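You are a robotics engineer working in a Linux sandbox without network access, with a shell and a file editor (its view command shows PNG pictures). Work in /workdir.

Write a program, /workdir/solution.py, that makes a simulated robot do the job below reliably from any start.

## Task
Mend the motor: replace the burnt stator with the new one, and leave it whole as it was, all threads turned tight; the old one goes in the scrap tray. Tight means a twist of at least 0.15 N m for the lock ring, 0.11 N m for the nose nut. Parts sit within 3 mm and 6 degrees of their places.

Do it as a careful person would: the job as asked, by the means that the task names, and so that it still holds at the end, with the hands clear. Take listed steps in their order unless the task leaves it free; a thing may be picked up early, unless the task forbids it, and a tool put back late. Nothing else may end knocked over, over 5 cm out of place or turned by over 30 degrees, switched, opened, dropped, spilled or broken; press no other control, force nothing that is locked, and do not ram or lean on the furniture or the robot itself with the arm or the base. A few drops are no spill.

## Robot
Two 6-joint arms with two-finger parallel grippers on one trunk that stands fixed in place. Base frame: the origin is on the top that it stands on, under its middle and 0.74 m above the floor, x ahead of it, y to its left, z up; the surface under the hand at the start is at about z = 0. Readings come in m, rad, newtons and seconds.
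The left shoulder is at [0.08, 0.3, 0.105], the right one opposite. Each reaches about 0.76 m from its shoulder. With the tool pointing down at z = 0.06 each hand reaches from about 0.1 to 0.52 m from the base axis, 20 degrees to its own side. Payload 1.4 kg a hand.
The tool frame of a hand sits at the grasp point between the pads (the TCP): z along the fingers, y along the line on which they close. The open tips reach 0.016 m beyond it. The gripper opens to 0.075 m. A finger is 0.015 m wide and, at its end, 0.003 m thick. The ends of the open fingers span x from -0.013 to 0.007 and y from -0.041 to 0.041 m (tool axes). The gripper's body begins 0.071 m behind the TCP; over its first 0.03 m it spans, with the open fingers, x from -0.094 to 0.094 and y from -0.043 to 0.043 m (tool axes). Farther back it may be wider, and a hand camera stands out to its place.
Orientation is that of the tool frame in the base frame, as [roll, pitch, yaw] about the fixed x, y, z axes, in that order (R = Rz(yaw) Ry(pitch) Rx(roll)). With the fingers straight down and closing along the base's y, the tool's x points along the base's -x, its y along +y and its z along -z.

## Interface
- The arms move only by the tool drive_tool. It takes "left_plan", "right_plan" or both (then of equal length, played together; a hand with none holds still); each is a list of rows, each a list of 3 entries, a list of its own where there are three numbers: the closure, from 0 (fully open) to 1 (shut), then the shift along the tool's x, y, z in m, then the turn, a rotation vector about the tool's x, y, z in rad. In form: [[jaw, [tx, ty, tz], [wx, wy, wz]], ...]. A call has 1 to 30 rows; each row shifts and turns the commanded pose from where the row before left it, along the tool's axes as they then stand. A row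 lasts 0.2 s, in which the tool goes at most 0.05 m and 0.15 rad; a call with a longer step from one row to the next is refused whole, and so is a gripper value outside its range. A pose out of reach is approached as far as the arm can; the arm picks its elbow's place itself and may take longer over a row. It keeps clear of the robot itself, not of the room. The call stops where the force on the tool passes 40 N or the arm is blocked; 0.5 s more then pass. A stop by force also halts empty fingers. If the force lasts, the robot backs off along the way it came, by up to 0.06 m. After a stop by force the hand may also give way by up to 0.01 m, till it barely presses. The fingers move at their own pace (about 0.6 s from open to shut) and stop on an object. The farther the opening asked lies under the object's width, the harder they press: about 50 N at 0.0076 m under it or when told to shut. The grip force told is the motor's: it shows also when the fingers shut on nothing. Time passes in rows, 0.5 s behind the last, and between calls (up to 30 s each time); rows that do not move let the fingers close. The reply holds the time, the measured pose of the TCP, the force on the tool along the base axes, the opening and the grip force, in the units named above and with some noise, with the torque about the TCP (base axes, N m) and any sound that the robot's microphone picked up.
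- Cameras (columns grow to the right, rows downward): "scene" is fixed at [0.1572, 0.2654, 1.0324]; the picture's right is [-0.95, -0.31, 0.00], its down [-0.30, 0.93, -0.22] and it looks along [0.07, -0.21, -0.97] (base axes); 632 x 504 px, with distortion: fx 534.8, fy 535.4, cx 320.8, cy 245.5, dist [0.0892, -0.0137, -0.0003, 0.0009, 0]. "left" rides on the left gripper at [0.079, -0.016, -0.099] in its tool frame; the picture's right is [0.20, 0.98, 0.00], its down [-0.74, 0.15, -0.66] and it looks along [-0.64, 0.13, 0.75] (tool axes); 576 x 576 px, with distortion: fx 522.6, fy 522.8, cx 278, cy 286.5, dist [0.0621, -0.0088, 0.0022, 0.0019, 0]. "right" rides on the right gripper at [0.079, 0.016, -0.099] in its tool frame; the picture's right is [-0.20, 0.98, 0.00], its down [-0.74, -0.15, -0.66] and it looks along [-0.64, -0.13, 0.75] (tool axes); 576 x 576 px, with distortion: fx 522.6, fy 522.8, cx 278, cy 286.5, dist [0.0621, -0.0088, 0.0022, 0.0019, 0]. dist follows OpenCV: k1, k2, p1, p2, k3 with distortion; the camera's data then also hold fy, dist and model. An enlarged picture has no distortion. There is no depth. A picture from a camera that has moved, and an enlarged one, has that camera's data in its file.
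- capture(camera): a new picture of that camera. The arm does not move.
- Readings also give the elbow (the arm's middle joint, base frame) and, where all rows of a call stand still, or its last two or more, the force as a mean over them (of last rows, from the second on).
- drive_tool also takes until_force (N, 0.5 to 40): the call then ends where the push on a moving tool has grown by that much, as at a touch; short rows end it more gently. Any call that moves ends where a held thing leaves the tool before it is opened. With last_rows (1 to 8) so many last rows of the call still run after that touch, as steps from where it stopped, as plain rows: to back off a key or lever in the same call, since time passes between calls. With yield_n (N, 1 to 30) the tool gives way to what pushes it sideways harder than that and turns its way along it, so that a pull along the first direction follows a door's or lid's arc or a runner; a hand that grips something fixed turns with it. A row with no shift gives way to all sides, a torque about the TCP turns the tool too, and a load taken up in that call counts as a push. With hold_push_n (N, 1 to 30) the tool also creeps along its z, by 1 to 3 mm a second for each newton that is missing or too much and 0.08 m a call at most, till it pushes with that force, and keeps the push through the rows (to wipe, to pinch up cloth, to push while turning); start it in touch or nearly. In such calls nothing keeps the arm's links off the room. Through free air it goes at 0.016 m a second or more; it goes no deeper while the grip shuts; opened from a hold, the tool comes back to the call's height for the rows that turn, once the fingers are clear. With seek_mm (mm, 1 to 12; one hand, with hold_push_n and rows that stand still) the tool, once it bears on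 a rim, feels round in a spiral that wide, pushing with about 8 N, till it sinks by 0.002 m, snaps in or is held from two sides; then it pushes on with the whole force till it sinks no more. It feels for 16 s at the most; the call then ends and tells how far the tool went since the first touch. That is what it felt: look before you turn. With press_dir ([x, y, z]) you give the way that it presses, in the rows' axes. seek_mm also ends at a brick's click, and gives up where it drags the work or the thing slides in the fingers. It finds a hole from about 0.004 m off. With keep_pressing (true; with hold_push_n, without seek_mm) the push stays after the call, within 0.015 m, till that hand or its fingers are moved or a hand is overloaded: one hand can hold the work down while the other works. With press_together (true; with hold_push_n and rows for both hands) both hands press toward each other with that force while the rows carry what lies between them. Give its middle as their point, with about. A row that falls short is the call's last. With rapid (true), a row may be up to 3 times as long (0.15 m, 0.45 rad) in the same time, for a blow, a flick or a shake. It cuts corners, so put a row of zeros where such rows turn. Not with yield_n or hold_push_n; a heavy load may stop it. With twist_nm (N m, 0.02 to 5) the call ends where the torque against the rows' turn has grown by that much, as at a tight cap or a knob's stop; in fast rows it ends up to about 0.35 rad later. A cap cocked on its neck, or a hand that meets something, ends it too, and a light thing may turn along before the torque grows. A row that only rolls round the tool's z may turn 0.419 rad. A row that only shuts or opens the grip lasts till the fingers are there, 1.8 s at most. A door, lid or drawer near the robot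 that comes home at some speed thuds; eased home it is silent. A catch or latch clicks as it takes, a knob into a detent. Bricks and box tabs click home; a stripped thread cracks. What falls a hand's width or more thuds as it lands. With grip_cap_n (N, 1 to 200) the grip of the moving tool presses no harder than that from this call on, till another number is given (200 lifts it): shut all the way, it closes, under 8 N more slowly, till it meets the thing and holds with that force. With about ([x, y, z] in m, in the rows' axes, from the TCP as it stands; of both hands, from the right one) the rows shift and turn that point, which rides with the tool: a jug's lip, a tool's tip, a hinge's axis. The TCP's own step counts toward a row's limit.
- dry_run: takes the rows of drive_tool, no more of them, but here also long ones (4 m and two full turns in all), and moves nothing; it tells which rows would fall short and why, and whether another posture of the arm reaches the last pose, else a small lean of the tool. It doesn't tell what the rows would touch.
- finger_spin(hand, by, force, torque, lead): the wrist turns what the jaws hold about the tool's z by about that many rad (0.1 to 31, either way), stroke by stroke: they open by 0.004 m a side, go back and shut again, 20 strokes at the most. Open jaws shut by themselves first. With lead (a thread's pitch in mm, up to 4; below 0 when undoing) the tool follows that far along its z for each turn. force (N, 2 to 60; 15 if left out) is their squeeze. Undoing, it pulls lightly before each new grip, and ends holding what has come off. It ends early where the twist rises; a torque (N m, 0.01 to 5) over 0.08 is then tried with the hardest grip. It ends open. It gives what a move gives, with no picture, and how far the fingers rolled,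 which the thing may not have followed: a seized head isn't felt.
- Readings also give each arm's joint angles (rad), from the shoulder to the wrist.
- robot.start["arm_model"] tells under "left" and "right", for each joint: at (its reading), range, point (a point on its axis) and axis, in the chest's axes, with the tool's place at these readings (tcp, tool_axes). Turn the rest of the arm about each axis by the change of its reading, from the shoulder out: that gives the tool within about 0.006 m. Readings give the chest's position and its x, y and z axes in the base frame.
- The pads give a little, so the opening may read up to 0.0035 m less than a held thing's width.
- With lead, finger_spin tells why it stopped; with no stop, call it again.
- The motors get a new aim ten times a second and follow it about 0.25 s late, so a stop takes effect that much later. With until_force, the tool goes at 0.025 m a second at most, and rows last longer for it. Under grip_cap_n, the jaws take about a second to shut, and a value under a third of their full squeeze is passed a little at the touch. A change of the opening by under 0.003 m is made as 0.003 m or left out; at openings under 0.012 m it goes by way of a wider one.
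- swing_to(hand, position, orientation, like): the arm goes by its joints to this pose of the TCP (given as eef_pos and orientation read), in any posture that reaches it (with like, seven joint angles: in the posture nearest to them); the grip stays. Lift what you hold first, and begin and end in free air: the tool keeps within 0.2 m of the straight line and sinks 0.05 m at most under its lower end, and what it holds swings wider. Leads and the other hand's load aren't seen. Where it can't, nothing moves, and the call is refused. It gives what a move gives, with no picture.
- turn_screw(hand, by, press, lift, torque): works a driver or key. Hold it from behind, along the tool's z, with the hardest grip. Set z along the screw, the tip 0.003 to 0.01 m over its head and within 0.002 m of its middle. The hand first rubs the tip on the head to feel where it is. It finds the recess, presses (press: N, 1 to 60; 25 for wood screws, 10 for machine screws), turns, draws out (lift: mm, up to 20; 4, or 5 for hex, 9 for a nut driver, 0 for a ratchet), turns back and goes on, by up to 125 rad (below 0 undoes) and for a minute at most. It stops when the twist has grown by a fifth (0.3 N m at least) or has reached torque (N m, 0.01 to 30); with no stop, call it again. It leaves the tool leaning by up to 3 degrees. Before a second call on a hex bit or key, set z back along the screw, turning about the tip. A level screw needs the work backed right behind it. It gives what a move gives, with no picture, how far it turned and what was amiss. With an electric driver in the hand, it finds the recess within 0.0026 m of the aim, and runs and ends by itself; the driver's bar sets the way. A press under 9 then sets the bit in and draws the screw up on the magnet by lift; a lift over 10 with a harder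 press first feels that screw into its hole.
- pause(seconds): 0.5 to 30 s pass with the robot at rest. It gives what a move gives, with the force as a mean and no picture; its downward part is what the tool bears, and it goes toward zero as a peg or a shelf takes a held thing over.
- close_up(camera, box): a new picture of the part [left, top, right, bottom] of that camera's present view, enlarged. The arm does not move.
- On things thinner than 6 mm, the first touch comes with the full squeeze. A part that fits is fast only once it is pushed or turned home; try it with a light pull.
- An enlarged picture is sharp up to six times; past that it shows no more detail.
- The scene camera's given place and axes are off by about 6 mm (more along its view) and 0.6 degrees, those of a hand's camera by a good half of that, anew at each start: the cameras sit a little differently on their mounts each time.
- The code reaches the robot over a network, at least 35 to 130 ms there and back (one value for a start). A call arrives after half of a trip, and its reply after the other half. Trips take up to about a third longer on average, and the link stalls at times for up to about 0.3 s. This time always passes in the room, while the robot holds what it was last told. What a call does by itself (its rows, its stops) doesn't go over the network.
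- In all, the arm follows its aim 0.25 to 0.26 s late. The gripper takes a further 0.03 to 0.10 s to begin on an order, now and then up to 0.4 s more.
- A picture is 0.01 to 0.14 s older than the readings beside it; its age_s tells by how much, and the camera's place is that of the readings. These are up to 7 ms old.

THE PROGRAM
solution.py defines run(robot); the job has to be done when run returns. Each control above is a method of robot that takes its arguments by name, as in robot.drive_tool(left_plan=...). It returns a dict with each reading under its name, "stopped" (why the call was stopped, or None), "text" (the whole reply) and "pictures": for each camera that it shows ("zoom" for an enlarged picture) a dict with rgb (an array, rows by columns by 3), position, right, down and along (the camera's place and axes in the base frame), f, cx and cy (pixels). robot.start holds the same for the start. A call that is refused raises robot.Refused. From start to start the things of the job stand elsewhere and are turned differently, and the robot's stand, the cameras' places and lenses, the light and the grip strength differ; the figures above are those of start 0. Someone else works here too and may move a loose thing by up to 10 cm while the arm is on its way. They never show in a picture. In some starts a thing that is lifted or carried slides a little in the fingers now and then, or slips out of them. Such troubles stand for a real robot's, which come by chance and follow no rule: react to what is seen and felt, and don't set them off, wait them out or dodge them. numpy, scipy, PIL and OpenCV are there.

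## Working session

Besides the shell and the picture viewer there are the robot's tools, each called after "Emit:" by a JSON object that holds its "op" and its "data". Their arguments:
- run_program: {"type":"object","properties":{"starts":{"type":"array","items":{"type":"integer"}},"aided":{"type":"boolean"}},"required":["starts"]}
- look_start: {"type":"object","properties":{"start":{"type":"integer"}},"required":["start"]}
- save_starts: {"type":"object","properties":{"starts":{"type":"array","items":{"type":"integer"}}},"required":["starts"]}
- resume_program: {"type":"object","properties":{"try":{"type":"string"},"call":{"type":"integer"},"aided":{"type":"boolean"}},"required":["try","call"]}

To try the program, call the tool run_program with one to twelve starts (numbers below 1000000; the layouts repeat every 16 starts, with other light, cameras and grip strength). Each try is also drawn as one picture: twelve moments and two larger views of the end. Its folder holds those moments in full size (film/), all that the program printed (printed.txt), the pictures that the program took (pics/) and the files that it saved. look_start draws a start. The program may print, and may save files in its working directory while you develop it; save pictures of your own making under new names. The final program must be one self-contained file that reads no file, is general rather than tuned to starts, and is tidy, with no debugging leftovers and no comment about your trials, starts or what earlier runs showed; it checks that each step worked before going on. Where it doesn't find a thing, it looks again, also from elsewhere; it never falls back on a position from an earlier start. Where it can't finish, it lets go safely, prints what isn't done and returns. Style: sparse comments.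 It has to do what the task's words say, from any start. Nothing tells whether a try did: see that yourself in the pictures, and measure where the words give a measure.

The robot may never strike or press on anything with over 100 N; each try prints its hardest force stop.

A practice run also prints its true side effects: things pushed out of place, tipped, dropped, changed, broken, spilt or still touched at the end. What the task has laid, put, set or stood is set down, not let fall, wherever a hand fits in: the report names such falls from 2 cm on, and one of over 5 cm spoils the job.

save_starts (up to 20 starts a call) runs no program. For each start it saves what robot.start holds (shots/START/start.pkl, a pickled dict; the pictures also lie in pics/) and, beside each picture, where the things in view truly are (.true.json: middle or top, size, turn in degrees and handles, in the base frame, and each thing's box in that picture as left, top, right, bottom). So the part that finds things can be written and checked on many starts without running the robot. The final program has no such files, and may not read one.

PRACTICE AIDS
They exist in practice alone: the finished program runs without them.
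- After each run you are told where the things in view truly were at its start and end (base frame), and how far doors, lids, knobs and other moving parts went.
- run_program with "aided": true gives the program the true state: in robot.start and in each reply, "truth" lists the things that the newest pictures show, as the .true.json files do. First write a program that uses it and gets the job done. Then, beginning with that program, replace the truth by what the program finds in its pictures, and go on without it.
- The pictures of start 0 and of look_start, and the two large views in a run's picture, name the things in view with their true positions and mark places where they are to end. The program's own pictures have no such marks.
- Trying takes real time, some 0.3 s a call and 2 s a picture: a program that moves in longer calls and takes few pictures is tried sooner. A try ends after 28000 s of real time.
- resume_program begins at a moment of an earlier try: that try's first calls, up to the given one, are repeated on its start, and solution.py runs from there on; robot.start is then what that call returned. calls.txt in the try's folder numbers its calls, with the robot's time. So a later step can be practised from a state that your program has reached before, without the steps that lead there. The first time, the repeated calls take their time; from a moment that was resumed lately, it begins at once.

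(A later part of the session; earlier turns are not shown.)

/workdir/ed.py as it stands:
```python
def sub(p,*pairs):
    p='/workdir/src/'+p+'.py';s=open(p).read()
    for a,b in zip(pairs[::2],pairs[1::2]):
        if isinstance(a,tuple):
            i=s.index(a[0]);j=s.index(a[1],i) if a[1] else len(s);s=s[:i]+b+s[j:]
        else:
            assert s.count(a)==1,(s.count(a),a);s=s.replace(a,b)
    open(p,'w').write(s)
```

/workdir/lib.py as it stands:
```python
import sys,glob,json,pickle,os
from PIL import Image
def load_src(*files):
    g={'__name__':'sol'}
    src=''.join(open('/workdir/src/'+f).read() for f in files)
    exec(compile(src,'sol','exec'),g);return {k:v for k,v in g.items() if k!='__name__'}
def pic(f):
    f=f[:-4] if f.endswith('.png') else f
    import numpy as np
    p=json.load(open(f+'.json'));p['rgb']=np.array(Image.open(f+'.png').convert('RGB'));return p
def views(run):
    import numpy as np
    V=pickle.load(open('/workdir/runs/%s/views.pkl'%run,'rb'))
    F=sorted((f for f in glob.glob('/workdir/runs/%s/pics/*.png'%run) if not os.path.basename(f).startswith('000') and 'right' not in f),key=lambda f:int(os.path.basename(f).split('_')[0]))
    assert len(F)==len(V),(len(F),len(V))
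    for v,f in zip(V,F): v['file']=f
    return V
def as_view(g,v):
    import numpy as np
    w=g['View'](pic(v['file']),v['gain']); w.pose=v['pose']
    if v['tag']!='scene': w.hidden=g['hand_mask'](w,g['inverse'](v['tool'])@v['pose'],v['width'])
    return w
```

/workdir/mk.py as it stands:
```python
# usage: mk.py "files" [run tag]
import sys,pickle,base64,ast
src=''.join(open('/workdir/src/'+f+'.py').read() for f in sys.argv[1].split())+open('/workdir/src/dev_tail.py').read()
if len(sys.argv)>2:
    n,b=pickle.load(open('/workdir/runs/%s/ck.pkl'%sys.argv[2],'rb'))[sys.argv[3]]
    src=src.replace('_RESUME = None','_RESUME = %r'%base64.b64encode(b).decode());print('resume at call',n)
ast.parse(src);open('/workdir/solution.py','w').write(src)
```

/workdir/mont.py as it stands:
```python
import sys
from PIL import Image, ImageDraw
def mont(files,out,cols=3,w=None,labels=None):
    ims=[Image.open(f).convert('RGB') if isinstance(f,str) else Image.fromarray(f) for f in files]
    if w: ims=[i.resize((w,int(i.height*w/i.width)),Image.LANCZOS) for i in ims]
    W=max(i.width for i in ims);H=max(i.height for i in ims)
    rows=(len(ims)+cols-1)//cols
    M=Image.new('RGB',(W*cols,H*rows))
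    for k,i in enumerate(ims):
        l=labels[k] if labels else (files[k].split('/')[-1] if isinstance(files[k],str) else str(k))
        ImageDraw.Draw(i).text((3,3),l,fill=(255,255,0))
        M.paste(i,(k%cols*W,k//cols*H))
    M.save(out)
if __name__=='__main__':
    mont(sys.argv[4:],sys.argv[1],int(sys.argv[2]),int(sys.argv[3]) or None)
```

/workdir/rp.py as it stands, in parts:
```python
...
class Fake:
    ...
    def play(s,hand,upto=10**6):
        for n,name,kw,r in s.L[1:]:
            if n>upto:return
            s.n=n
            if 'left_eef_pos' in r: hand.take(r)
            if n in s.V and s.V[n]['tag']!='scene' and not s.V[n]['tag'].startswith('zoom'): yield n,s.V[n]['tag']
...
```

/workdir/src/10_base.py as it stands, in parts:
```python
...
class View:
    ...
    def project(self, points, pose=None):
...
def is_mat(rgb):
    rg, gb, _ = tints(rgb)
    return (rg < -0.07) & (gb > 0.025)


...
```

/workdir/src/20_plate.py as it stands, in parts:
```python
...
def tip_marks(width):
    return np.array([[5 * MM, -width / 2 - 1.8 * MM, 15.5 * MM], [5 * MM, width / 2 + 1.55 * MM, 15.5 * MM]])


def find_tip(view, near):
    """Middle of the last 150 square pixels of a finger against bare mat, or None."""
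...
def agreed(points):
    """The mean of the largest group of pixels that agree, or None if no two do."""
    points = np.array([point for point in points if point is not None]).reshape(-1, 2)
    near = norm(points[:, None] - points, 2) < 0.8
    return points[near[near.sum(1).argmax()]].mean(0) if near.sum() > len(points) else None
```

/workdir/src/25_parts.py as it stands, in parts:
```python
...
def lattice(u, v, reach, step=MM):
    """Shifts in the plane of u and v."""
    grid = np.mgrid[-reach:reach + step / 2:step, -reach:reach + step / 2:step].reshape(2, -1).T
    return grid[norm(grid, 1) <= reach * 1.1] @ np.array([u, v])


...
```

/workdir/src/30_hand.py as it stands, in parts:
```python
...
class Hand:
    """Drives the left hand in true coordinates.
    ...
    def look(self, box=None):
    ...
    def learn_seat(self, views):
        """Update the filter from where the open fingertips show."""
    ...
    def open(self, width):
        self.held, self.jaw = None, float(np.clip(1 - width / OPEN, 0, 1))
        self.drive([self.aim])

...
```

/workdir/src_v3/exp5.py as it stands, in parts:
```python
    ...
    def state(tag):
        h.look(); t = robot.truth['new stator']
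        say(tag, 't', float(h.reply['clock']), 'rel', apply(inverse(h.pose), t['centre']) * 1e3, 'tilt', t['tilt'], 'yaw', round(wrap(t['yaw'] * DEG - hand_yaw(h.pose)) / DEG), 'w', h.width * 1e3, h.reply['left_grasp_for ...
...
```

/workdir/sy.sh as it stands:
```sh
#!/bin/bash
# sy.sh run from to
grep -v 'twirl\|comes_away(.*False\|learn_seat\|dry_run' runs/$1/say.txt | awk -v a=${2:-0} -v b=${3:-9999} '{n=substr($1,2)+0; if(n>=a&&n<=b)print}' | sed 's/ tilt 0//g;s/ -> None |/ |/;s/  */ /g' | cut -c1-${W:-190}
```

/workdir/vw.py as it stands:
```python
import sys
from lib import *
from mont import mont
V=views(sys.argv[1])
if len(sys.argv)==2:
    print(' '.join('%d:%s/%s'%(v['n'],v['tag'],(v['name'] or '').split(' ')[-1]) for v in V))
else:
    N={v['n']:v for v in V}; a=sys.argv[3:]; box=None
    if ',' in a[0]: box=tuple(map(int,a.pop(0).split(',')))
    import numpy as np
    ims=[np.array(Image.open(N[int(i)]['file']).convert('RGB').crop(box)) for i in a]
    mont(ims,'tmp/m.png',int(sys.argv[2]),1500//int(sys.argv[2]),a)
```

View /workdir/tmp/m.png

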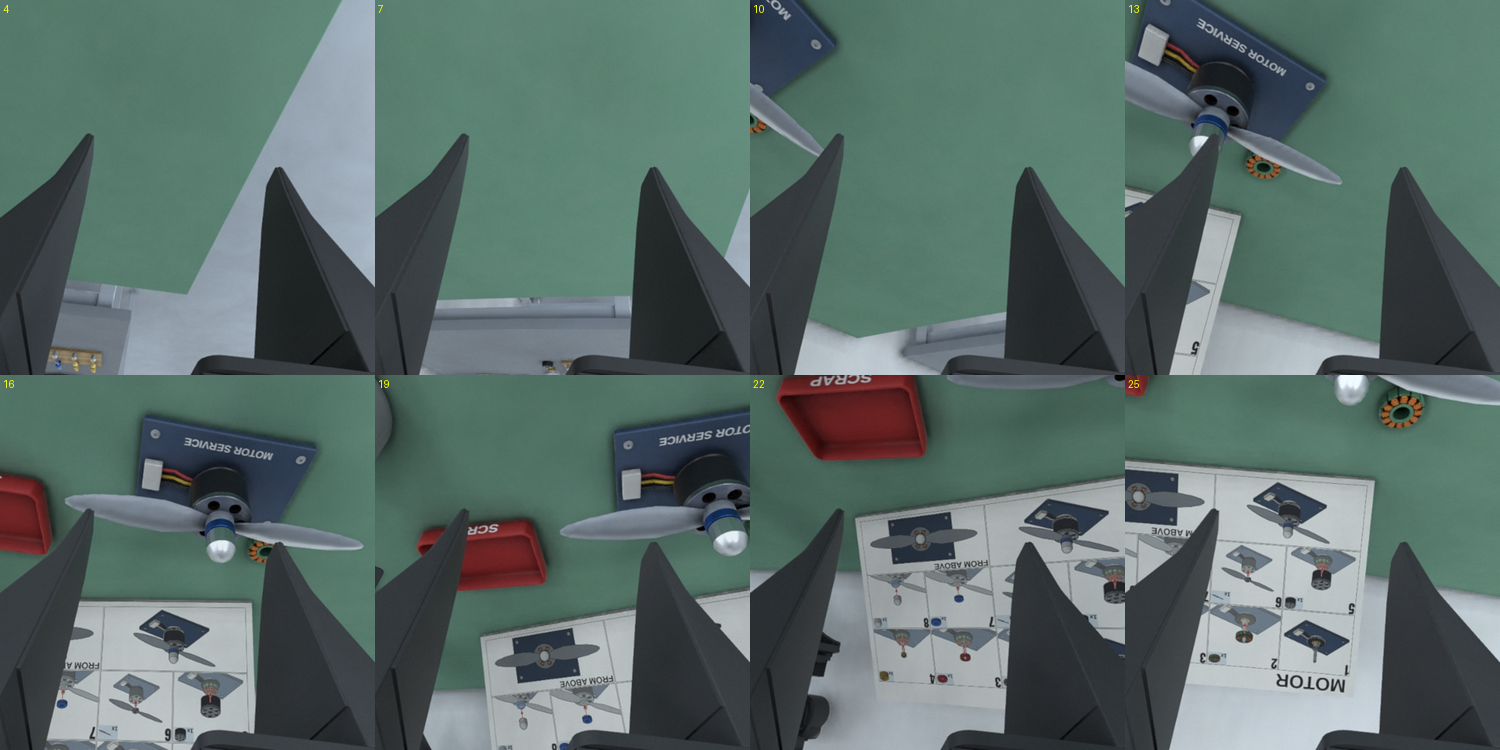

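```bash
cd /workdir && cat > ls1.py <<'E'
from rp import *
import os
for run in sys.argv[1:]:
    try: F=Fake(run)
    except Exception as e: print(run,'skip',type(e).__name__); continue
    h=Hand(F);vs=[]
    for n,tag in F.play(h,60):
        if tag!='sweep':break
        vs.append(h.look())
    if not vs: continue
    marks=tip_marks(h.width);near=vs[0].project(marks,h.mount)
    T=[[find_tip(v,at) for v in vs] for at in near]
    tips=[agreed(t) for t in T]
    ok=h.learn_seat(vs)
    print(run,len(vs),'found',[sum(x is not None for x in t) for t in T],'tips-near',[None if t is None else (t-a) for t,a in zip(tips,near)],ok,h.state[9:15]*([1e3]*3+[57.3]*3))
E
python3 ls1.py $(ls runs | grep '^02[0-3]')
```

```text
020_start19 6 found [4, 3] tips-near [array([-12.7,   5.6]), array([-3.4,  8.5])] True [-0.6  2.   4.4  0.1  0.1 -0.3]
020_start8 6 found [4, 3] tips-near [array([6.1, 3.5]), array([5.1, 3.8])] True [ 0.5 -1.4  0.4  0.1  0.  -0.1]
021_start0 6 found [4, 3] tips-near [array([ -9.7, -11.9]), array([  5.5, -10.3])] True [-5.1  1.5  3.6 -0.2 -0.1  0.3]
021_start1 6 found [3, 3] tips-near [array([ 4.7, -3.8]), array([ 8.7, -3.3])] True [-2.  -1.2  1.1 -0.  -0.   0.1]
021_start22 6 found [4, 6] tips-near [array([ 0.2, -0.9]), array([ 1.2, -0.8])] True [-0.4 -0.1  0.3 -0.  -0.   0. ]
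021_start23 6 found [4, 2] tips-near [array([ 3.8, -9.5]), array([ 4.1, -8.4])] True [-1.9 -0.6 -1.2  0.  -0.1 -0. ]
021_start30 6 found [3, 3] tips-near [array([-11.2,   4.2]), array([-20.4,   1.5])] True [ 4.   3.1 -3.6 -0.2  0.   0. ]
021_start8 6 found [4, 3] tips-near [array([6.1, 3.7]), array([5.1, 3.8])] True [ 0.5 -1.4  0.4  0.1  0.  -0.1]
022_start0 6 found [4, 3] tips-near [array([ -9.7, -11.9]), array([  5.5, -10.3])] True [-5.1  1.5  3.6 -0.2 -0.1  0.3]
022_start1 6 found [3, 3] tips-near [array([ 4.6, -3.9]), array([ 8.7, -3.3])] True [-2.  -1.2  1.1  0.  -0.   0.1]
022_start13 6 found [3, 3] tips-near [array([-1.6, -2. ]), array([-2.5, -0.3])] True [ 0.1  0.5 -0.5  0.1 -0.  -0.3]
022_start16 6 found [4, 3] tips-near [array([ 1. , -1.3]), array([ 9.2, -0.1])] True [-2.4 -0.7  3.   0.  -0.   0.1]
022_start22 6 found [4, 6] tips-near [array([ 0.2, -0.9]), array([ 1.2, -0.8])] True [-0.4 -0.1  0.3 -0.  -0.   0. ]
022_start23 6 found [4, 2] tips-near [array([ 3.8, -9.5]), array([ 4.1, -8.3])] True [-1.9 -0.6 -1.2  0.1 -0.1 -0.1]
023_start1 6 found [3, 3] tips-near [array([ 4.7, -3.9]), array([ 8.7, -3.4])] True [-2.  -1.2  1.1 -0.  -0.   0.1]
023_start16 6 found [4, 3] tips-near [array([ 1. , -1.3]), array([ 9.2, -0.1])] True [-2.4 -0.7  3.   0.  -0.   0.1]
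023_start23 6 found [4, 2] tips-near [array([ 3.8, -9.5]), array([ 4.1, -8.3])] True [-1.9 -0.6 -1.2  0.1 -0.1 -0.1]
023_start32 6 found [4, 3] tips-near [array([-19.3, -12.6]), array([-3.7, -9.2])] True [-4.7  3.6  3.6 -0.1 -0.1 -0. ]
023_start33 6 found [3, 3] tips-near [array([ 0.7, -6.3]), array([13. , -2.9])] True [-4.1 -0.8  4.   0.1 -0.  -0.1]
023_start34 6 found [3, 3] tips-near [array([-28.8,   3.8]), array([-22.3,   5.1])] True [ 0.9  5.9  2.4 -0.1  0.1 -0.2]
023_start37 6 found [3, 3] tips-near [array([5.8, 5.1]), array([-0.6,  3.3])] True [ 2.2 -1.1 -1.8 -0.   0.   0.1]
023_start41 16 found [3, 1] tips-near [None, None] False [0. 0. 0. 0. 0. 0.]
```

```bash
cd /workdir && cat > ls2.py <<'E'
from rp import *
F=Fake(sys.argv[1]);h=Hand(F);vs=[]
for n,tag in F.play(h,60):
    if tag!='sweep':break
    vs.append(h.look())
marks=tip_marks(h.width);near=vs[0].project(marks,h.mount);print(near)
ims=[]
for at in near:
  for v in vs[:5]:
    x, y = at.astype(int) - [35, 40]
    patch = v.rgb[y:y + 80, x:x + 70]
    green = patch[..., 1] - patch[..., 0]
    mat, finger = np.median(green[:8]), np.percentile(green[-10:], 10)
    cover = np.clip((mat - green) / (mat - finger), 0, 1)
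    labels, count = ndimage.label(cover > 0.5)
    shape = labels == np.bincount(labels[-1], minlength=count + 1)[1:].argmax() + 1
    rest = ~ndimage.binary_dilation(shape, iterations=3)
    print(mat,finger,shape[0].any(),shape.sum(),is_mat(patch[rest]).mean(),find_tip(v,at))
    ims.append(cv2.resize(np.clip(patch,0,255).astype(np.uint8),None,fx=3,fy=3))
mont(ims,'tmp/m.png',5,240)
E
python3 ls2.py 023_start41
```

```text
[[131.6 190.4]
 [427.8 241.6]]
34.14219 2.3048952 False 487 1.0 None
35.178936 2.6262865 False 489 1.0 None
30.543747 1.5840364 False 659 1.0 [132.7 210.8]
3.8075523 1.9941406 False 312 0.14235015772870663 None
33.857025 3.1026077 False 2274 1.0 [140.5 184. ]
5.727463 1.7309265 False 1991 0.24853372434017595 None
33.93746 2.6303658 False 563 1.0 None
33.811996 2.1206741 False 554 1.0 None
36.255867 2.430355 False 572 1.0 None
11.666946 1.1867104 False 2854 0.5565529622980251 None
```

View /workdir/tmp/m.png

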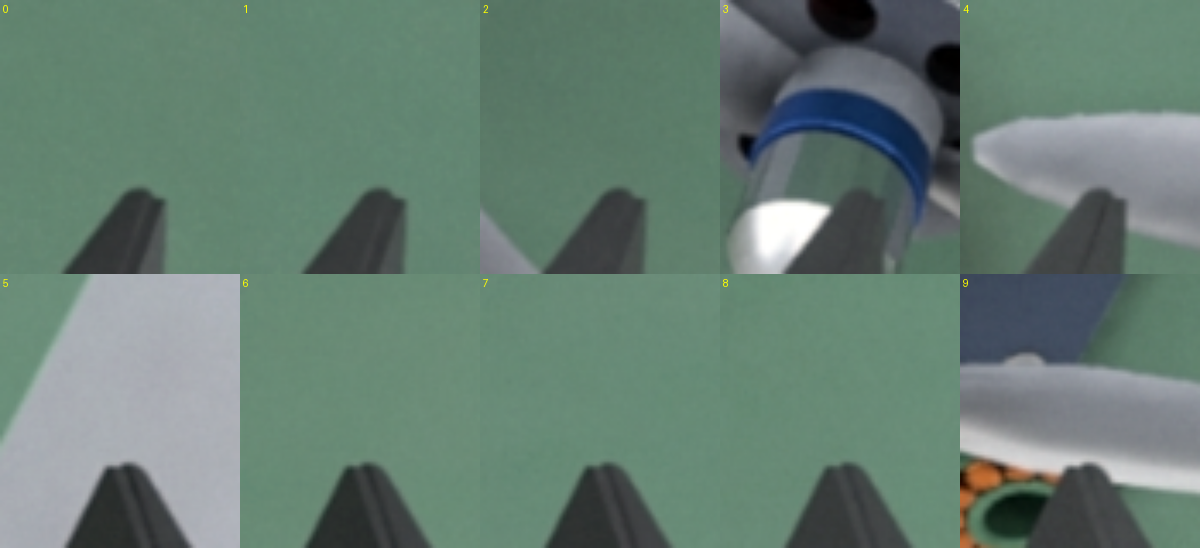

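```bash
cd /workdir && python3 - <<'E'
from ed import sub
sub('20_plate',('def find_tip','def agreed'),'''def tip_in_window(view, centre):
    """Middle of the last 150 square pixels of a finger against bare mat, or None."""
    x, y = centre.astype(int) - [35, 40]
    patch = view.rgb[y:y + 80, x:x + 70]
    green = patch[..., 1] - patch[..., 0]
    mat, finger = np.median(green[:8]), np.percentile(green[-10:], 10)
    if mat - finger < 10:
        return None
    cover = np.clip((mat - green) / (mat - finger), 0, 1)
    labels, count = ndimage.label(cover > 0.5)
    shape = labels == np.bincount(labels[-1], minlength=count + 1)[1:].argmax() + 1
    rest = ~ndimage.binary_dilation(shape, iterations=3)
    if shape[0].any() or not 600 < shape.sum() < 2600 or is_mat(patch[rest]).mean() < 0.98:
        return None
    cover *= ndimage.binary_dilation(shape, iterations=2)
    cover[ndimage.binary_erosion(shape, iterations=2)] = 1
    rows = cover.sum(1)
    share = np.clip((150 - np.cumsum(rows) + rows) / np.maximum(rows, 1e-6), 0, 1)
    row, column = ndimage.center_of_mass(cover * share[:, None])
    return np.array([x + column, y + row]) if abs(column - 35) < 18 else None


def find_tip(view, near):
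    tips = (tip_in_window(view, near + d) for d in sorted(lattice((1, 0), (0, 1), 40, 20), key=norm))
    return next((tip for tip in tips if tip is not None), None)


''')
E
python3 ls1.py $(ls runs | grep '^02[0-3]')
```

```text
020_start19 6 found [3, 3] tips-near [array([-12.7,   5.6]), array([-3.4,  8.5])] True [-0.6  2.   4.4  0.1  0.1 -0.3]
020_start8 6 found [5, 3] tips-near [array([6. , 3.4]), array([5.1, 3.8])] True [ 0.4 -1.4  0.4  0.1  0.  -0.1]
021_start0 6 found [4, 3] tips-near [array([ -9.7, -11.9]), array([  5.5, -10.3])] True [-5.1  1.5  3.6 -0.2 -0.1  0.3]
021_start1 6 found [3, 3] tips-near [array([ 4.7, -3.8]), array([ 8.7, -3.3])] True [-2.  -1.2  1.1 -0.  -0.   0.1]
021_start22 6 found [5, 5] tips-near [array([ 0.2, -0.9]), array([ 1.2, -0.8])] True [-0.4 -0.1  0.3 -0.  -0.   0. ]
021_start23 6 found [4, 4] tips-near [array([ 3.8, -9.5]), array([ 4. , -8.4])] True [-1.9 -0.6 -1.2  0.  -0.1 -0. ]
021_start30 6 found [2, 3] tips-near [array([-11.2,   4.2]), array([-20.4,   1.5])] True [ 4.   3.1 -3.6 -0.2  0.   0. ]
021_start8 6 found [5, 3] tips-near [array([6. , 3.5]), array([5.1, 3.8])] True [ 0.5 -1.4  0.4  0.1  0.  -0.1]
022_start0 6 found [4, 3] tips-near [array([ -9.7, -11.9]), array([  5.5, -10.3])] True [-5.1  1.5  3.6 -0.2 -0.1  0.3]
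022_start1 6 found [3, 3] tips-near [array([ 4.6, -3.9]), array([ 8.7, -3.3])] True [-2.  -1.2  1.1  0.  -0.   0.1]
022_start13 6 found [3, 3] tips-near [array([-1.6, -2. ]), array([-2.5, -0.3])] True [ 0.1  0.5 -0.5  0.1 -0.  -0.3]
022_start16 6 found [4, 3] tips-near [array([ 1. , -1.3]), array([ 9.2, -0.1])] True [-2.4 -0.7  3.   0.  -0.   0.1]
022_start22 6 found [5, 5] tips-near [array([ 0.2, -0.9]), array([ 1.2, -0.8])] True [-0.4 -0.1  0.3 -0.  -0.   0. ]
022_start23 6 found [4, 4] tips-near [array([ 3.8, -9.5]), array([ 4. , -8.4])] True [-1.9 -0.6 -1.3  0.1 -0.1 -0. ]
023_start1 6 found [3, 3] tips-near [array([ 4.7, -3.9]), array([ 8.7, -3.4])] True [-2.  -1.2  1.1 -0.  -0.   0.1]
023_start16 6 found [4, 3] tips-near [array([ 1. , -1.3]), array([ 9.2, -0.1])] True [-2.4 -0.7  3.   0.  -0.   0.1]
023_start23 6 found [4, 4] tips-near [array([ 3.8, -9.5]), array([ 4. , -8.4])] True [-1.9 -0.6 -1.3  0.1 -0.1 -0. ]
023_start32 6 found [4, 3] tips-near [array([-19.3, -12.4]), array([-3.7, -9.2])] True [-4.7  3.6  3.7 -0.1 -0.1  0. ]
023_start33 6 found [4, 3] tips-near [array([ 0.7, -6.3]), array([13. , -2.9])] True [-4.1 -0.8  4.   0.1 -0.  -0.1]
023_start34 6 found [3, 2] tips-near [array([-30.2,   3.6]), array([-22.3,   5.1])] True [ 0.5  6.1  2.9 -0.1  0.1 -0.2]
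023_start37 6 found [3, 4] tips-near [array([5.8, 5.1]), array([-0.6,  3.3])] True [ 2.2 -1.1 -1.8 -0.   0.   0.1]
023_start41 16 found [12, 10] tips-near [array([ 4. , 20.6]), array([ 0.3, 20.3])] True [ 4.2 -1.4  2.   0.2  0.1 -0.2]
```

```bash
cd /workdir && python3 mk.py "10_base 20_plate 25_parts 30_hand 40_job"
```

```text
(no output)
```

Emit:
{"op": "run_program", "data": {"starts": [16,1,23,32,33,34,37,41], "aided": true}}

```text
start 16: the program ran to its end; ended at 878 s after 639 calls; force stops 0; side effects: none; picture: runs/024_start16/film.png
truly, at the start (base frame, m): new stator middle [0.19, 0.178, 0.007], turned 155.0 degrees; rotor bell middle [0.325, 0.099, 0.041], turned -135.0 degrees; long propeller middle [0.325, 0.099, 0.065], turned -135.0 degrees; propeller washer middle [0.325, 0.099, 0.074], turned -135.0 degrees; nose nut middle [0.325, 0.099, 0.091], turned -135.0 degrees; burnt stator middle [0.325, 0.099, 0.029], turned -135.0 degrees; scrap tray top [0.168, -0.098, 0.004], turned -47.0 degrees; scrap tray middle [0.168, -0.098, 0.013], turned -47.0 degrees; leaflet middle [0.558, -0.138, 0.133], turned -121.0 degrees
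truly, at the end (base frame, m): new stator middle [0.325, 0.099, 0.029], turned 161.0 degrees; rotor bell middle [0.325, 0.099, 0.041], turned -135.0 degrees; long propeller middle [0.325, 0.099, 0.065], turned -133.0 degrees; propeller washer middle [0.325, 0.099, 0.074], turned -138.0 degrees; lock ring middle [0.325, 0.099, 0.04], turned -125.0 degrees; nose nut middle [0.325, 0.099, 0.091], turned -50.0 degrees; burnt stator middle [0.173, -0.091, 0.011], turned 132.0 degrees; scrap tray top [0.168, -0.098, 0.004], turned -47.0 degrees; scrap tray middle [0.168, -0.098, 0.013], turned -47.0 degrees; leaflet middle [0.558, -0.138, 0.133], turned -121.0 degrees

start 1: the program ran to its end; ended at 1008 s after 1119 calls; force stops 0; side effects: none; picture: runs/024_start1/film.png
truly, at the start (base frame, m): new stator middle [0.186, 0.123, 0.007], turned 135.0 degrees; rotor bell middle [0.396, 0.17, 0.041], turned -135.0 degrees; long propeller middle [0.396, 0.17, 0.065], turned -135.0 degrees; propeller washer middle [0.396, 0.17, 0.074], turned -135.0 degrees; nose nut middle [0.396, 0.17, 0.091], turned -135.0 degrees; burnt stator middle [0.396, 0.17, 0.029], turned -135.0 degrees; scrap tray top [0.326, -0.001, 0.004], turned -147.0 degrees; scrap tray middle [0.326, -0.001, 0.013], turned -147.0 degrees; leaflet middle [0.638, -0.055, 0.133], turned -121.0 degrees
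truly, at the end (base frame, m): new stator middle [0.396, 0.17, 0.029], turned 144.0 degrees; brass spacer middle [0.397, 0.17, 0.05], turned -133.0 degrees; rotor bell middle [0.288, 0.083, 0.018], turned -164.0 degrees; long propeller middle [0.412, 0.376, 0.005], turned -56.0 degrees; lock ring middle [0.396, 0.17, 0.04], turned -144.0 degrees; nose nut middle [0.314, 0.231, 0.013], turned -66.0 degrees; burnt stator middle [0.327, 0.0, 0.011], turned -163.0 degrees; scrap tray top [0.326, -0.001, 0.004], turned -147.0 degrees; scrap tray middle [0.326, -0.001, 0.013], turned -147.0 degrees; leaflet middle [0.638, -0.055, 0.133], turned -121.0 degrees
Stopped: the rotor bell cannot be found. Not done: put on the rotor bell, put on the propeller, put on the propeller washer, put on the nose nut.

start 23: the program ran to its end; ended at 663 s after 554 calls; force stops 0; side effects: none; picture: runs/024_start23/film.png
truly, at the start (base frame, m): new stator middle [0.433, -0.046, 0.007], turned 9.0 degrees; rotor bell middle [0.45, 0.09, 0.041], turned 180.0 degrees; long propeller middle [0.45, 0.09, 0.065], turned -180.0 degrees; propeller washer middle [0.45, 0.09, 0.074], turned -180.0 degrees; nose nut middle [0.45, 0.09, 0.091], turned 180.0 degrees; burnt stator middle [0.45, 0.09, 0.029], turned -180.0 degrees; scrap tray top [0.22, 0.01, 0.004], turned -180.0 degrees; leaflet middle [0.557, -0.281, 0.133], turned -175.0 degrees; scrap tray middle [0.22, 0.01, 0.013], turned -180.0 degrees
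truly, at the end (base frame, m): new stator middle [0.45, 0.09, 0.029], turned 24.0 degrees; brass spacer middle [0.45, 0.09, 0.05], turned 174.0 degrees; rotor bell middle [0.289, 0.113, 0.018], turned 169.0 degrees; long propeller middle [0.358, 0.262, 0.005], turned -165.0 degrees; propeller washer middle [0.316, 0.191, 0.004], turned -179.0 degrees; lock ring middle [0.45, 0.09, 0.04], turned 110.0 degrees; nose nut middle [0.382, 0.189, 0.013], turned 161.0 degrees; burnt stator middle [0.225, 0.001, 0.011], turned 125.0 degrees; scrap tray top [0.22, 0.01, 0.004], turned 180.0 degrees; leaflet middle [0.557, -0.281, 0.133], turned -175.0 degrees; scrap tray middle [0.22, 0.01, 0.013], turned 180.0 degrees
Stopped: the rotor bell is not where it was. Not done: put on the rotor bell, put on the propeller, put on the propeller washer, put on the nose nut.

start 32: the program ran to its end; ended at 831 s after 676 calls; force stops 0; side effects: none; picture: runs/024_start32/film.png
truly, at the start (base frame, m): new stator middle [0.19, 0.178, 0.007], turned 155.0 degrees; rotor bell middle [0.325, 0.099, 0.041], turned -135.0 degrees; long propeller middle [0.325, 0.099, 0.065], turned -135.0 degrees; propeller washer middle [0.325, 0.099, 0.074], turned -135.0 degrees; lock ring middle [0.325, 0.099, 0.04], turned -135.0 degrees; nose nut middle [0.325, 0.099, 0.091], turned -135.0 degrees; scrap tray top [0.168, -0.098, 0.004], turned -47.0 degrees; scrap tray middle [0.168, -0.098, 0.013], turned -47.0 degrees; leaflet middle [0.558, -0.138, 0.133], turned -121.0 degrees
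truly, at the end (base frame, m): rotor bell middle [0.326, 0.099, 0.041], turned -136.0 degrees; long propeller middle [0.326, 0.099, 0.065], turned -133.0 degrees; propeller washer middle [0.388, 0.18, 0.004], turned -83.0 degrees; lock ring middle [0.325, 0.099, 0.04], turned -126.0 degrees; nose nut middle [0.312, 0.235, 0.013], turned -26.0 degrees; burnt stator middle [0.17, -0.099, 0.011], turned 153.0 degrees; scrap tray top [0.168, -0.098, 0.004], turned -47.0 degrees; scrap tray middle [0.168, -0.098, 0.013], turned -47.0 degrees; leaflet middle [0.558, -0.138, 0.133], turned -121.0 degrees
Stopped: the propeller washer cannot be found. Not done: put on the propeller washer, put on the nose nut.

start 33: the program ran to its end; ended at 938 s after 715 calls; force stops 0; side effects: none; picture: runs/024_start33/film.png
truly, at the start (base frame, m): new stator middle [0.186, 0.123, 0.007], turned 135.0 degrees; rotor bell middle [0.396, 0.17, 0.041], turned -135.0 degrees; long propeller middle [0.396, 0.17, 0.065], turned -135.0 degrees; propeller washer middle [0.396, 0.17, 0.074], turned -135.0 degrees; nose nut middle [0.396, 0.17, 0.091], turned -135.0 degrees; scrap tray top [0.326, -0.001, 0.004], turned -147.0 degrees; scrap tray middle [0.326, -0.001, 0.013], turned -147.0 degrees; leaflet middle [0.638, -0.055, 0.133], turned -121.0 degrees
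truly, at the end (base frame, m): new stator middle [0.396, 0.17, 0.029], turned 156.0 degrees; rotor bell middle [0.396, 0.17, 0.041], turned -52.0 degrees; long propeller middle [0.396, 0.17, 0.065], turned -136.0 degrees; propeller washer middle [0.396, 0.17, 0.074], turned -133.0 degrees; lock ring middle [0.396, 0.17, 0.04], turned -145.0 degrees; nose nut middle [0.396, 0.17, 0.091], turned -73.0 degrees; burnt stator middle [0.329, -0.001, 0.011], turned -163.0 degrees; scrap tray top [0.326, -0.001, 0.004], turned -147.0 degrees; scrap tray middle [0.326, -0.001, 0.013], turned -147.0 degrees; leaflet middle [0.638, -0.055, 0.133], turned -121.0 degrees

start 34: the program ran to its end; ended at 899 s after 630 calls; force stops 0; side effects: none; picture: runs/024_start34/film.png
truly, at the start (base frame, m): new stator middle [0.197, 0.255, 0.007], turned 24.0 degrees; rotor bell middle [0.361, 0.205, 0.041], turned -135.0 degrees; long propeller middle [0.361, 0.205, 0.065], turned -135.0 degrees; propeller washer middle [0.361, 0.205, 0.074], turned -135.0 degrees; nose nut middle [0.361, 0.205, 0.091], turned -135.0 degrees; burnt stator middle [0.361, 0.205, 0.029], turned -135.0 degrees; scrap tray top [0.291, 0.025, 0.004], turned 115.0 degrees; scrap tray middle [0.291, 0.025, 0.013], turned 115.0 degrees; leaflet middle [0.608, -0.011, 0.133], turned -128.0 degrees
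truly, at the end (base frame, m): new stator middle [0.361, 0.205, 0.029], turned 1.0 degrees; rotor bell middle [0.36, 0.205, 0.041], turned -135.0 degrees; long propeller middle [0.361, 0.205, 0.065], turned -136.0 degrees; propeller washer middle [0.361, 0.205, 0.074], turned -132.0 degrees; lock ring middle [0.361, 0.205, 0.04], turned -138.0 degrees; nose nut middle [0.361, 0.205, 0.091], turned -58.0 degrees; burnt stator middle [0.288, 0.021, 0.011], turned -113.0 degrees; scrap tray top [0.291, 0.025, 0.004], turned 115.0 degrees; scrap tray middle [0.291, 0.025, 0.013], turned 115.0 degrees; leaflet middle [0.608, -0.011, 0.133], turned -128.0 degrees

start 37: the program ran to its end; ended at 911 s after 634 calls; force stops 0; side effects: none; picture: runs/024_start37/film.png
truly, at the start (base frame, m): new stator middle [0.122, 0.021, 0.007], turned 151.0 degrees; rotor bell middle [0.361, 0.205, 0.041], turned -135.0 degrees; long propeller middle [0.361, 0.205, 0.065], turned -135.0 degrees; propeller washer middle [0.361, 0.205, 0.074], turned -135.0 degrees; lock ring middle [0.361, 0.205, 0.04], turned -135.0 degrees; nose nut middle [0.361, 0.205, 0.091], turned -135.0 degrees; burnt stator middle [0.361, 0.205, 0.029], turned -135.0 degrees; scrap tray top [0.255, -0.014, 0.004], turned -135.0 degrees; leaflet middle [0.611, 0.046, 0.133], turned -148.0 degrees; scrap tray middle [0.255, -0.014, 0.013], turned -135.0 degrees
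truly, at the end (base frame, m): new stator middle [0.361, 0.205, 0.029], turned -149.0 degrees; rotor bell middle [0.361, 0.206, 0.041], turned -135.0 degrees; long propeller middle [0.36, 0.205, 0.065], turned -135.0 degrees; propeller washer middle [0.361, 0.205, 0.074], turned -131.0 degrees; lock ring middle [0.361, 0.205, 0.04], turned -124.0 degrees; nose nut middle [0.361, 0.205, 0.091], turned -36.0 degrees; burnt stator middle [0.254, -0.014, 0.011], turned -176.0 degrees; scrap tray top [0.255, -0.014, 0.004], turned -135.0 degrees; scrap tray middle [0.255, -0.014, 0.013], turned -135.0 degrees; leaflet middle [0.611, 0.046, 0.133], turned -148.0 degrees

start 41: the program ran to its end; ended at 916 s after 641 calls; force stops 0; side effects: none; picture: runs/024_start41/film.png
truly, at the start (base frame, m): new stator middle [0.399, 0.135, 0.007], turned -145.0 degrees; rotor bell middle [0.29, 0.134, 0.041], turned -135.0 degrees; long propeller middle [0.29, 0.134, 0.065], turned -135.0 degrees; propeller washer middle [0.29, 0.134, 0.074], turned -135.0 degrees; lock ring middle [0.29, 0.134, 0.04], turned -135.0 degrees; nose nut middle [0.29, 0.134, 0.091], turned -135.0 degrees; burnt stator middle [0.29, 0.134, 0.029], turned -135.0 degrees; scrap tray top [0.184, -0.085, 0.004], turned -135.0 degrees; leaflet middle [0.464, -0.159, 0.133], turned -123.0 degrees; scrap tray middle [0.184, -0.085, 0.013], turned -135.0 degrees
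truly, at the end (base frame, m): new stator middle [0.29, 0.134, 0.029], turned 170.0 degrees; rotor bell middle [0.29, 0.135, 0.041], turned -139.0 degrees; long propeller middle [0.29, 0.135, 0.065], turned -134.0 degrees; propeller washer middle [0.29, 0.134, 0.074], turned -137.0 degrees; lock ring middle [0.29, 0.134, 0.04], turned -122.0 degrees; nose nut middle [0.29, 0.134, 0.091], turned -47.0 degrees; burnt stator middle [0.189, -0.085, 0.011], turned -149.0 degrees; scrap tray top [0.184, -0.085, 0.004], turned -135.0 degrees; leaflet middle [0.464, -0.159, 0.133], turned -123.0 degrees; scrap tray middle [0.184, -0.085, 0.013], turned -135.0 degrees
```

```bash
cd /workdir; for r in 1 23 32; do echo == $r; n=$(grep -n '\*\*' runs/024_start$r/say.txt | cut -d: -f2- | cut -c1-150 | head -8); echo "$n"; done
```

```text
== 1
#294 t404    ** Mishap in pick(stator .): the new stator is not where it was | tcp[-201.2  -20.4   33. ] r0.08 l0.01 w61.0 tw0.04
#449 t593    ** Mishap in pick(bell .): the rotor bell is not where it was | tcp[-116.5  -70.9   74.6] r-0.01 l0.00 w74.1 tw0.03
#662 t714   ** Mishap in offer(bell): the part slipped out of the fingers | tcp[-118.   -74.1  128.4] r0.00 l-0.02 w18.4 tw-0.04
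#1116 t997   ** Trouble in search(bell [277.6  95.7]): the rotor bell cannot be found | tcp[-329.2 -183.1  141.9] r-1.65 l0.15 w73.8 tw0.07
== 23
#472 t604    ** Mishap in pick(bell .): the rotor bell is not where it was | tcp[-161.1   25.8   39.4] r0.00 l0.23 w74.0 tw0.01
#482 t611    ** Mishap in pick(bell .): the rotor bell is not where it was | tcp[-162.9   24.5   38.2] r0.01 l0.23 w74.0 tw0.02
#492 t618    ** Mishap in pick(bell .): the rotor bell is not where it was | tcp[-163.3   23.3   38. ] r0.01 l0.23 w74.0 tw-0.04
#502 t624    ** Mishap in pick(bell .): the rotor bell is not where it was | tcp[-163.9   25.9   37.9] r0.01 l0.23 w74.0 tw0.00
#512 t631    ** Mishap in pick(bell .): the rotor bell is not where it was | tcp[-164.7   26.5   39.2] r0.01 l0.23 w74.0 tw-0.01
#522 t638    ** Mishap in pick(bell .): the rotor bell is not where it was | tcp[-165.1   27.9   40.2] r-0.00 l0.23 w74.0 tw-0.04
#532 t645    ** Mishap in pick(bell .): the rotor bell is not where it was | tcp[-163.2   26.6   38.1] r0.01 l0.23 w74.0 tw-0.03
#542 t652    ** Mishap in pick(bell .): the rotor bell is not where it was | tcp[-163.3   27.1   38.8] r0.00 l0.23 w74.0 tw0.00
== 32
#504 t680    ** Mishap in pick(washer .): the propeller washer is not where it was | tcp[ 59.1 134.5  29.4] r0.09 l0.01 w43.9 tw-0.02
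#674 t824   ** Trouble in search(washer [382.  226.8]): the propeller washer cannot be found | tcp[-177.    37.   149.7] r-1.50 l0.00 w43.9 tw0.03
```

```bash
cd /workdir && ./sy.sh 024_start23 460 495 | head -30; python3 vw.py 024_start23 | tr ' ' '\n' | awk -F: '$1>460 && $1<495' | tr '\n' ' '; echo; ./sy.sh 024_start32 495 560 | head -30;  python3 vw.py 024_start32 | tr ' ' '\n' | awk -F: '$1>495 && $1<560' | tr '\n' ' '
```

```text
#462 t596 press(0.046) | tcp[-0.5 1. 62.1] r-0.00 l0.16 w14.0 foot[-0. 0.1 45.3] hold[ 1.9 -0.6 16.8] 8.8 tw0.00 
#466 t599 level_on_shaft(spacer .) -> 0.04532 {[0.45, 0.09] z0.046 yaw 174.0 n466}
#466 t599 put_on(bell)
#466 t599 fetch(bell)
#466 t599 pick(bell .)
#470 t603 sight(bell . [289.3 108.9] 0.02) -> T[289.2 110.5 -0.4] yaw -0 {[0.289, 0.113] z0.0 yaw 169.0 n470}
#472 t604 sight(bell . [289.2 110.6] 0.02) -> None {[0.289, 0.113] z0.0 yaw 169.0 n472}
#472 t604 ** Mishap in pick(bell .): the rotor bell is not where it was | tcp[-161.1 25.8 39.4] r0.00 l0.23 w74.0 tw0.01
#472 t604 recover(bell)
#473 t606 search(bell [289.2 110.5])
#476 t607 sight(bell . [289.2 110.5] 0.12 0.68) -> T[287.5 109.9 -0.1] yaw -0 {[0.289, 0.113] z0.0 yaw 169.0 n476}
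#477 t607 sharpen(bell T[287.5 109.9 -0.1] yaw -0 .) -> (0.8772 T[287.6 110.5 -0.3] yaw -0) 
#477 t607 put_on(bell)
#477 t607 fetch(bell)
#477 t607 pick(bell .)
#480 t610 sight(bell . [287.5 109.9] 0.02) -> T[288.1 109.6 -0.2] yaw 0 {[0.289, 0.113] z0.0 yaw 169.0 n480}
#482 t611 sight(bell . [288.1 109.6] 0.02) -> None {[0.289, 0.113] z0.0 yaw 169.0 n482}
#482 t611 ** Mishap in pick(bell .): the rotor bell is not where it was | tcp[-162.9 24.5 38.2] r0.01 l0.23 w74.0 tw0.02
#482 t611 recover(bell)
#483 t613 search(bell [288.1 109.6])
#486 t614 sight(bell . [288.1 109.6] 0.12 0.68) -> T[287.5 110.5 -0.5] yaw -0 {[0.289, 0.113] z0.0 yaw 169.0 n486}
#487 t614 sharpen(bell T[287.5 110.5 -0.5] yaw -0 .) -> (0.9063 T[287.1 110. -0.1] yaw -0) 
#487 t614 put_on(bell)
#487 t614 fetch(bell)
#487 t614 pick(bell .)
#490 t617 sight(bell . [287.6 110.5] 0.02) -> T[288.4 109.7 -0.2] yaw -0 {[0.289, 0.113] z0.0 yaw 169.0 n490}
#492 t618 sight(bell . [288.5 109.7] 0.02) -> None {[0.289, 0.113] z0.0 yaw 169.0 n492}
#492 t618 ** Mishap in pick(bell .): the rotor bell is not where it was | tcp[-163.3 23.3 38. ] r0.01 l0.23 w74.0 tw-0.04
#492 t618 recover(bell)
#493 t619 search(bell [288.4 109.7])
466:inspect/spacer 470:pick/bell 472:pick/bell 476:watch/bell 477:zoom__zoom2/bell 480:pick/bell 482:pick/bell 486:watch/bell 487:zoom__zoom2/bell 490:pick/bell 492:pick/bell 
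#495 t672 press(0.06) | tcp[ 1.6 0.3 77.2] r1.49 l-0.01 w22.8 foot[ 0.1 -0.9 59.7] hold[ 1.8 0.3 17.5] -0.4 tw0.01 
#499 t674 level_on_shaft(propeller .) -> 0.05901 {[0.326, 0.099] z0.06 yaw -133.0 n499}
#499 t674 put_on(washer)
#499 t674 fetch(washer)
#499 t674 pick(washer .)
#502 t679 sight(washer . [376.9 258.5] 0.02) -> T[382. 226.8 -1.4] yaw -0 {[0.383, 0.224] z0.0 yaw -103.0 tilt 1 n502}
#504 t680 sight(washer . [382. 226.8] 0.02) -> None {[0.388, 0.18] z0.0 yaw -83.0 n504}
#504 t680 ** Mishap in pick(washer .): the propeller washer is not where it was | tcp[ 59.1 134.5 29.4] r0.09 l0.01 w43.9 tw-0.02
#504 t680 recover(washer)
#505 t681 search(washer [382. 226.8])
#508 t683 sight(washer . [382. 226.8] 0.12 0.68) -> None {[0.388, 0.18] z0.0 yaw -83.0 n508}
#521 t692 sight(washer . [388.2 179.8] 0.12 0.68) -> None {[0.388, 0.18] z0.0 yaw -83.0 n521}
499:inspect/propeller 502:pick/washer 504:pick/washer 508:watch/washer 509:scene/washer 512:sweep/washer 515:sweep/washer 518:sweep/washer 521:watch/washer 524:sweep/washer 527:sweep/washer 530:sweep/washer 533:sweep/washer 536:sweep/washer 539:sweep/washer 542:sweep/washer 545:sweep/washer 548:sweep/washer 551:sweep/washer 554:sweep/washer 557:sweep/washer 
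```

```bash
cd /workdir && ./sy.sh 024_start1 440 700 | cut -c1-170 | awk 'NR<14 || NR>75' | head -60;  python3 vw.py 024_start1 | tr ' ' '\n' | awk -F: '($1>440 && $1<470) || ($1>640 && $1<690)' | tr '\n' ' '
```

```text
#441 t586 press(0.046) | tcp[ 0.5 -1. 62.2] r0.00 l0.01 w14.0 foot[-0. -0.8 44.5] hold[ 0.7 -0. 17.7] 0.9 tw-0.03 
#445 t589 level_on_shaft(spacer .) -> 0.04558 {[0.397, 0.17] z0.046 yaw -133.0 n445}
#445 t589 put_on(bell)
#445 t589 fetch(bell)
#445 t589 pick(bell .)
#449 t593 sight(bell . [277.1 96. ] 0.02) -> None {[0.279, 0.095] z0.0 yaw -157.0 n449}
#449 t593 ** Mishap in pick(bell .): the rotor bell is not where it was | tcp[-116.5 -70.9 74.6] r-0.01 l0.00 w74.1 tw0.03
#449 t593 recover(bell)
#450 t595 search(bell [277.2 95.8])
#453 t596 sight(bell . [277.2 95.8] 0.12 0.68) -> None {[0.279, 0.095] z0.0 yaw -157.0 n453}
#457 t599 sight(bell . [319.9 103.9] 0.12 0.68) -> None {[0.279, 0.095] z0.0 yaw -157.0 n457}
#460 t601 sight(bell . [405.9 -60.1] 0.12 0.68) -> None {[0.279, 0.095] z0.0 yaw -157.0 n460}
#463 t605 sight(bell . [ 61.9 -222.1] 0.12 0.68) -> None {[0.279, 0.095] z0.0 yaw -157.0 n463}
445:inspect/spacer 449:pick/bell 453:watch/bell 454:scene/bell 457:watch/bell 460:watch/bell 463:watch/bell 466:sweep/bell 469:sweep/bell 648:watch/bell 649:zoom__zoom2/bell 652:pick/bell 654:pick/bell 655:zoom__zoom2/bell 666:watch/bell 667:scene/bell 670:watch/bell 673:watch/bell 676:watch/bell 679:sweep/bell 682:sweep/bell 685:sweep/bell 688:watch/bell 
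```

```bash
cd /workdir && cat > vm.py <<'E'
import sys
from lib import *
from mont import mont
import numpy as np
ims=[];lab=[]
for a in sys.argv[2:]:
    run,ns=a.split(':');N={v['n']:v for v in views(run)}
    for n in ns.split(','):
        ims.append(np.array(Image.open(N[int(n)]['file']).convert('RGB')));lab.append(run[4:]+':'+n)
mont(ims,'tmp/m.png',int(sys.argv[1]),1600//int(sys.argv[1]),lab)
E
python3 vm.py 4 024_start23:470,472 024_start1:449,453,666 024_start32:502,508,521
```

```text
(no output)
```

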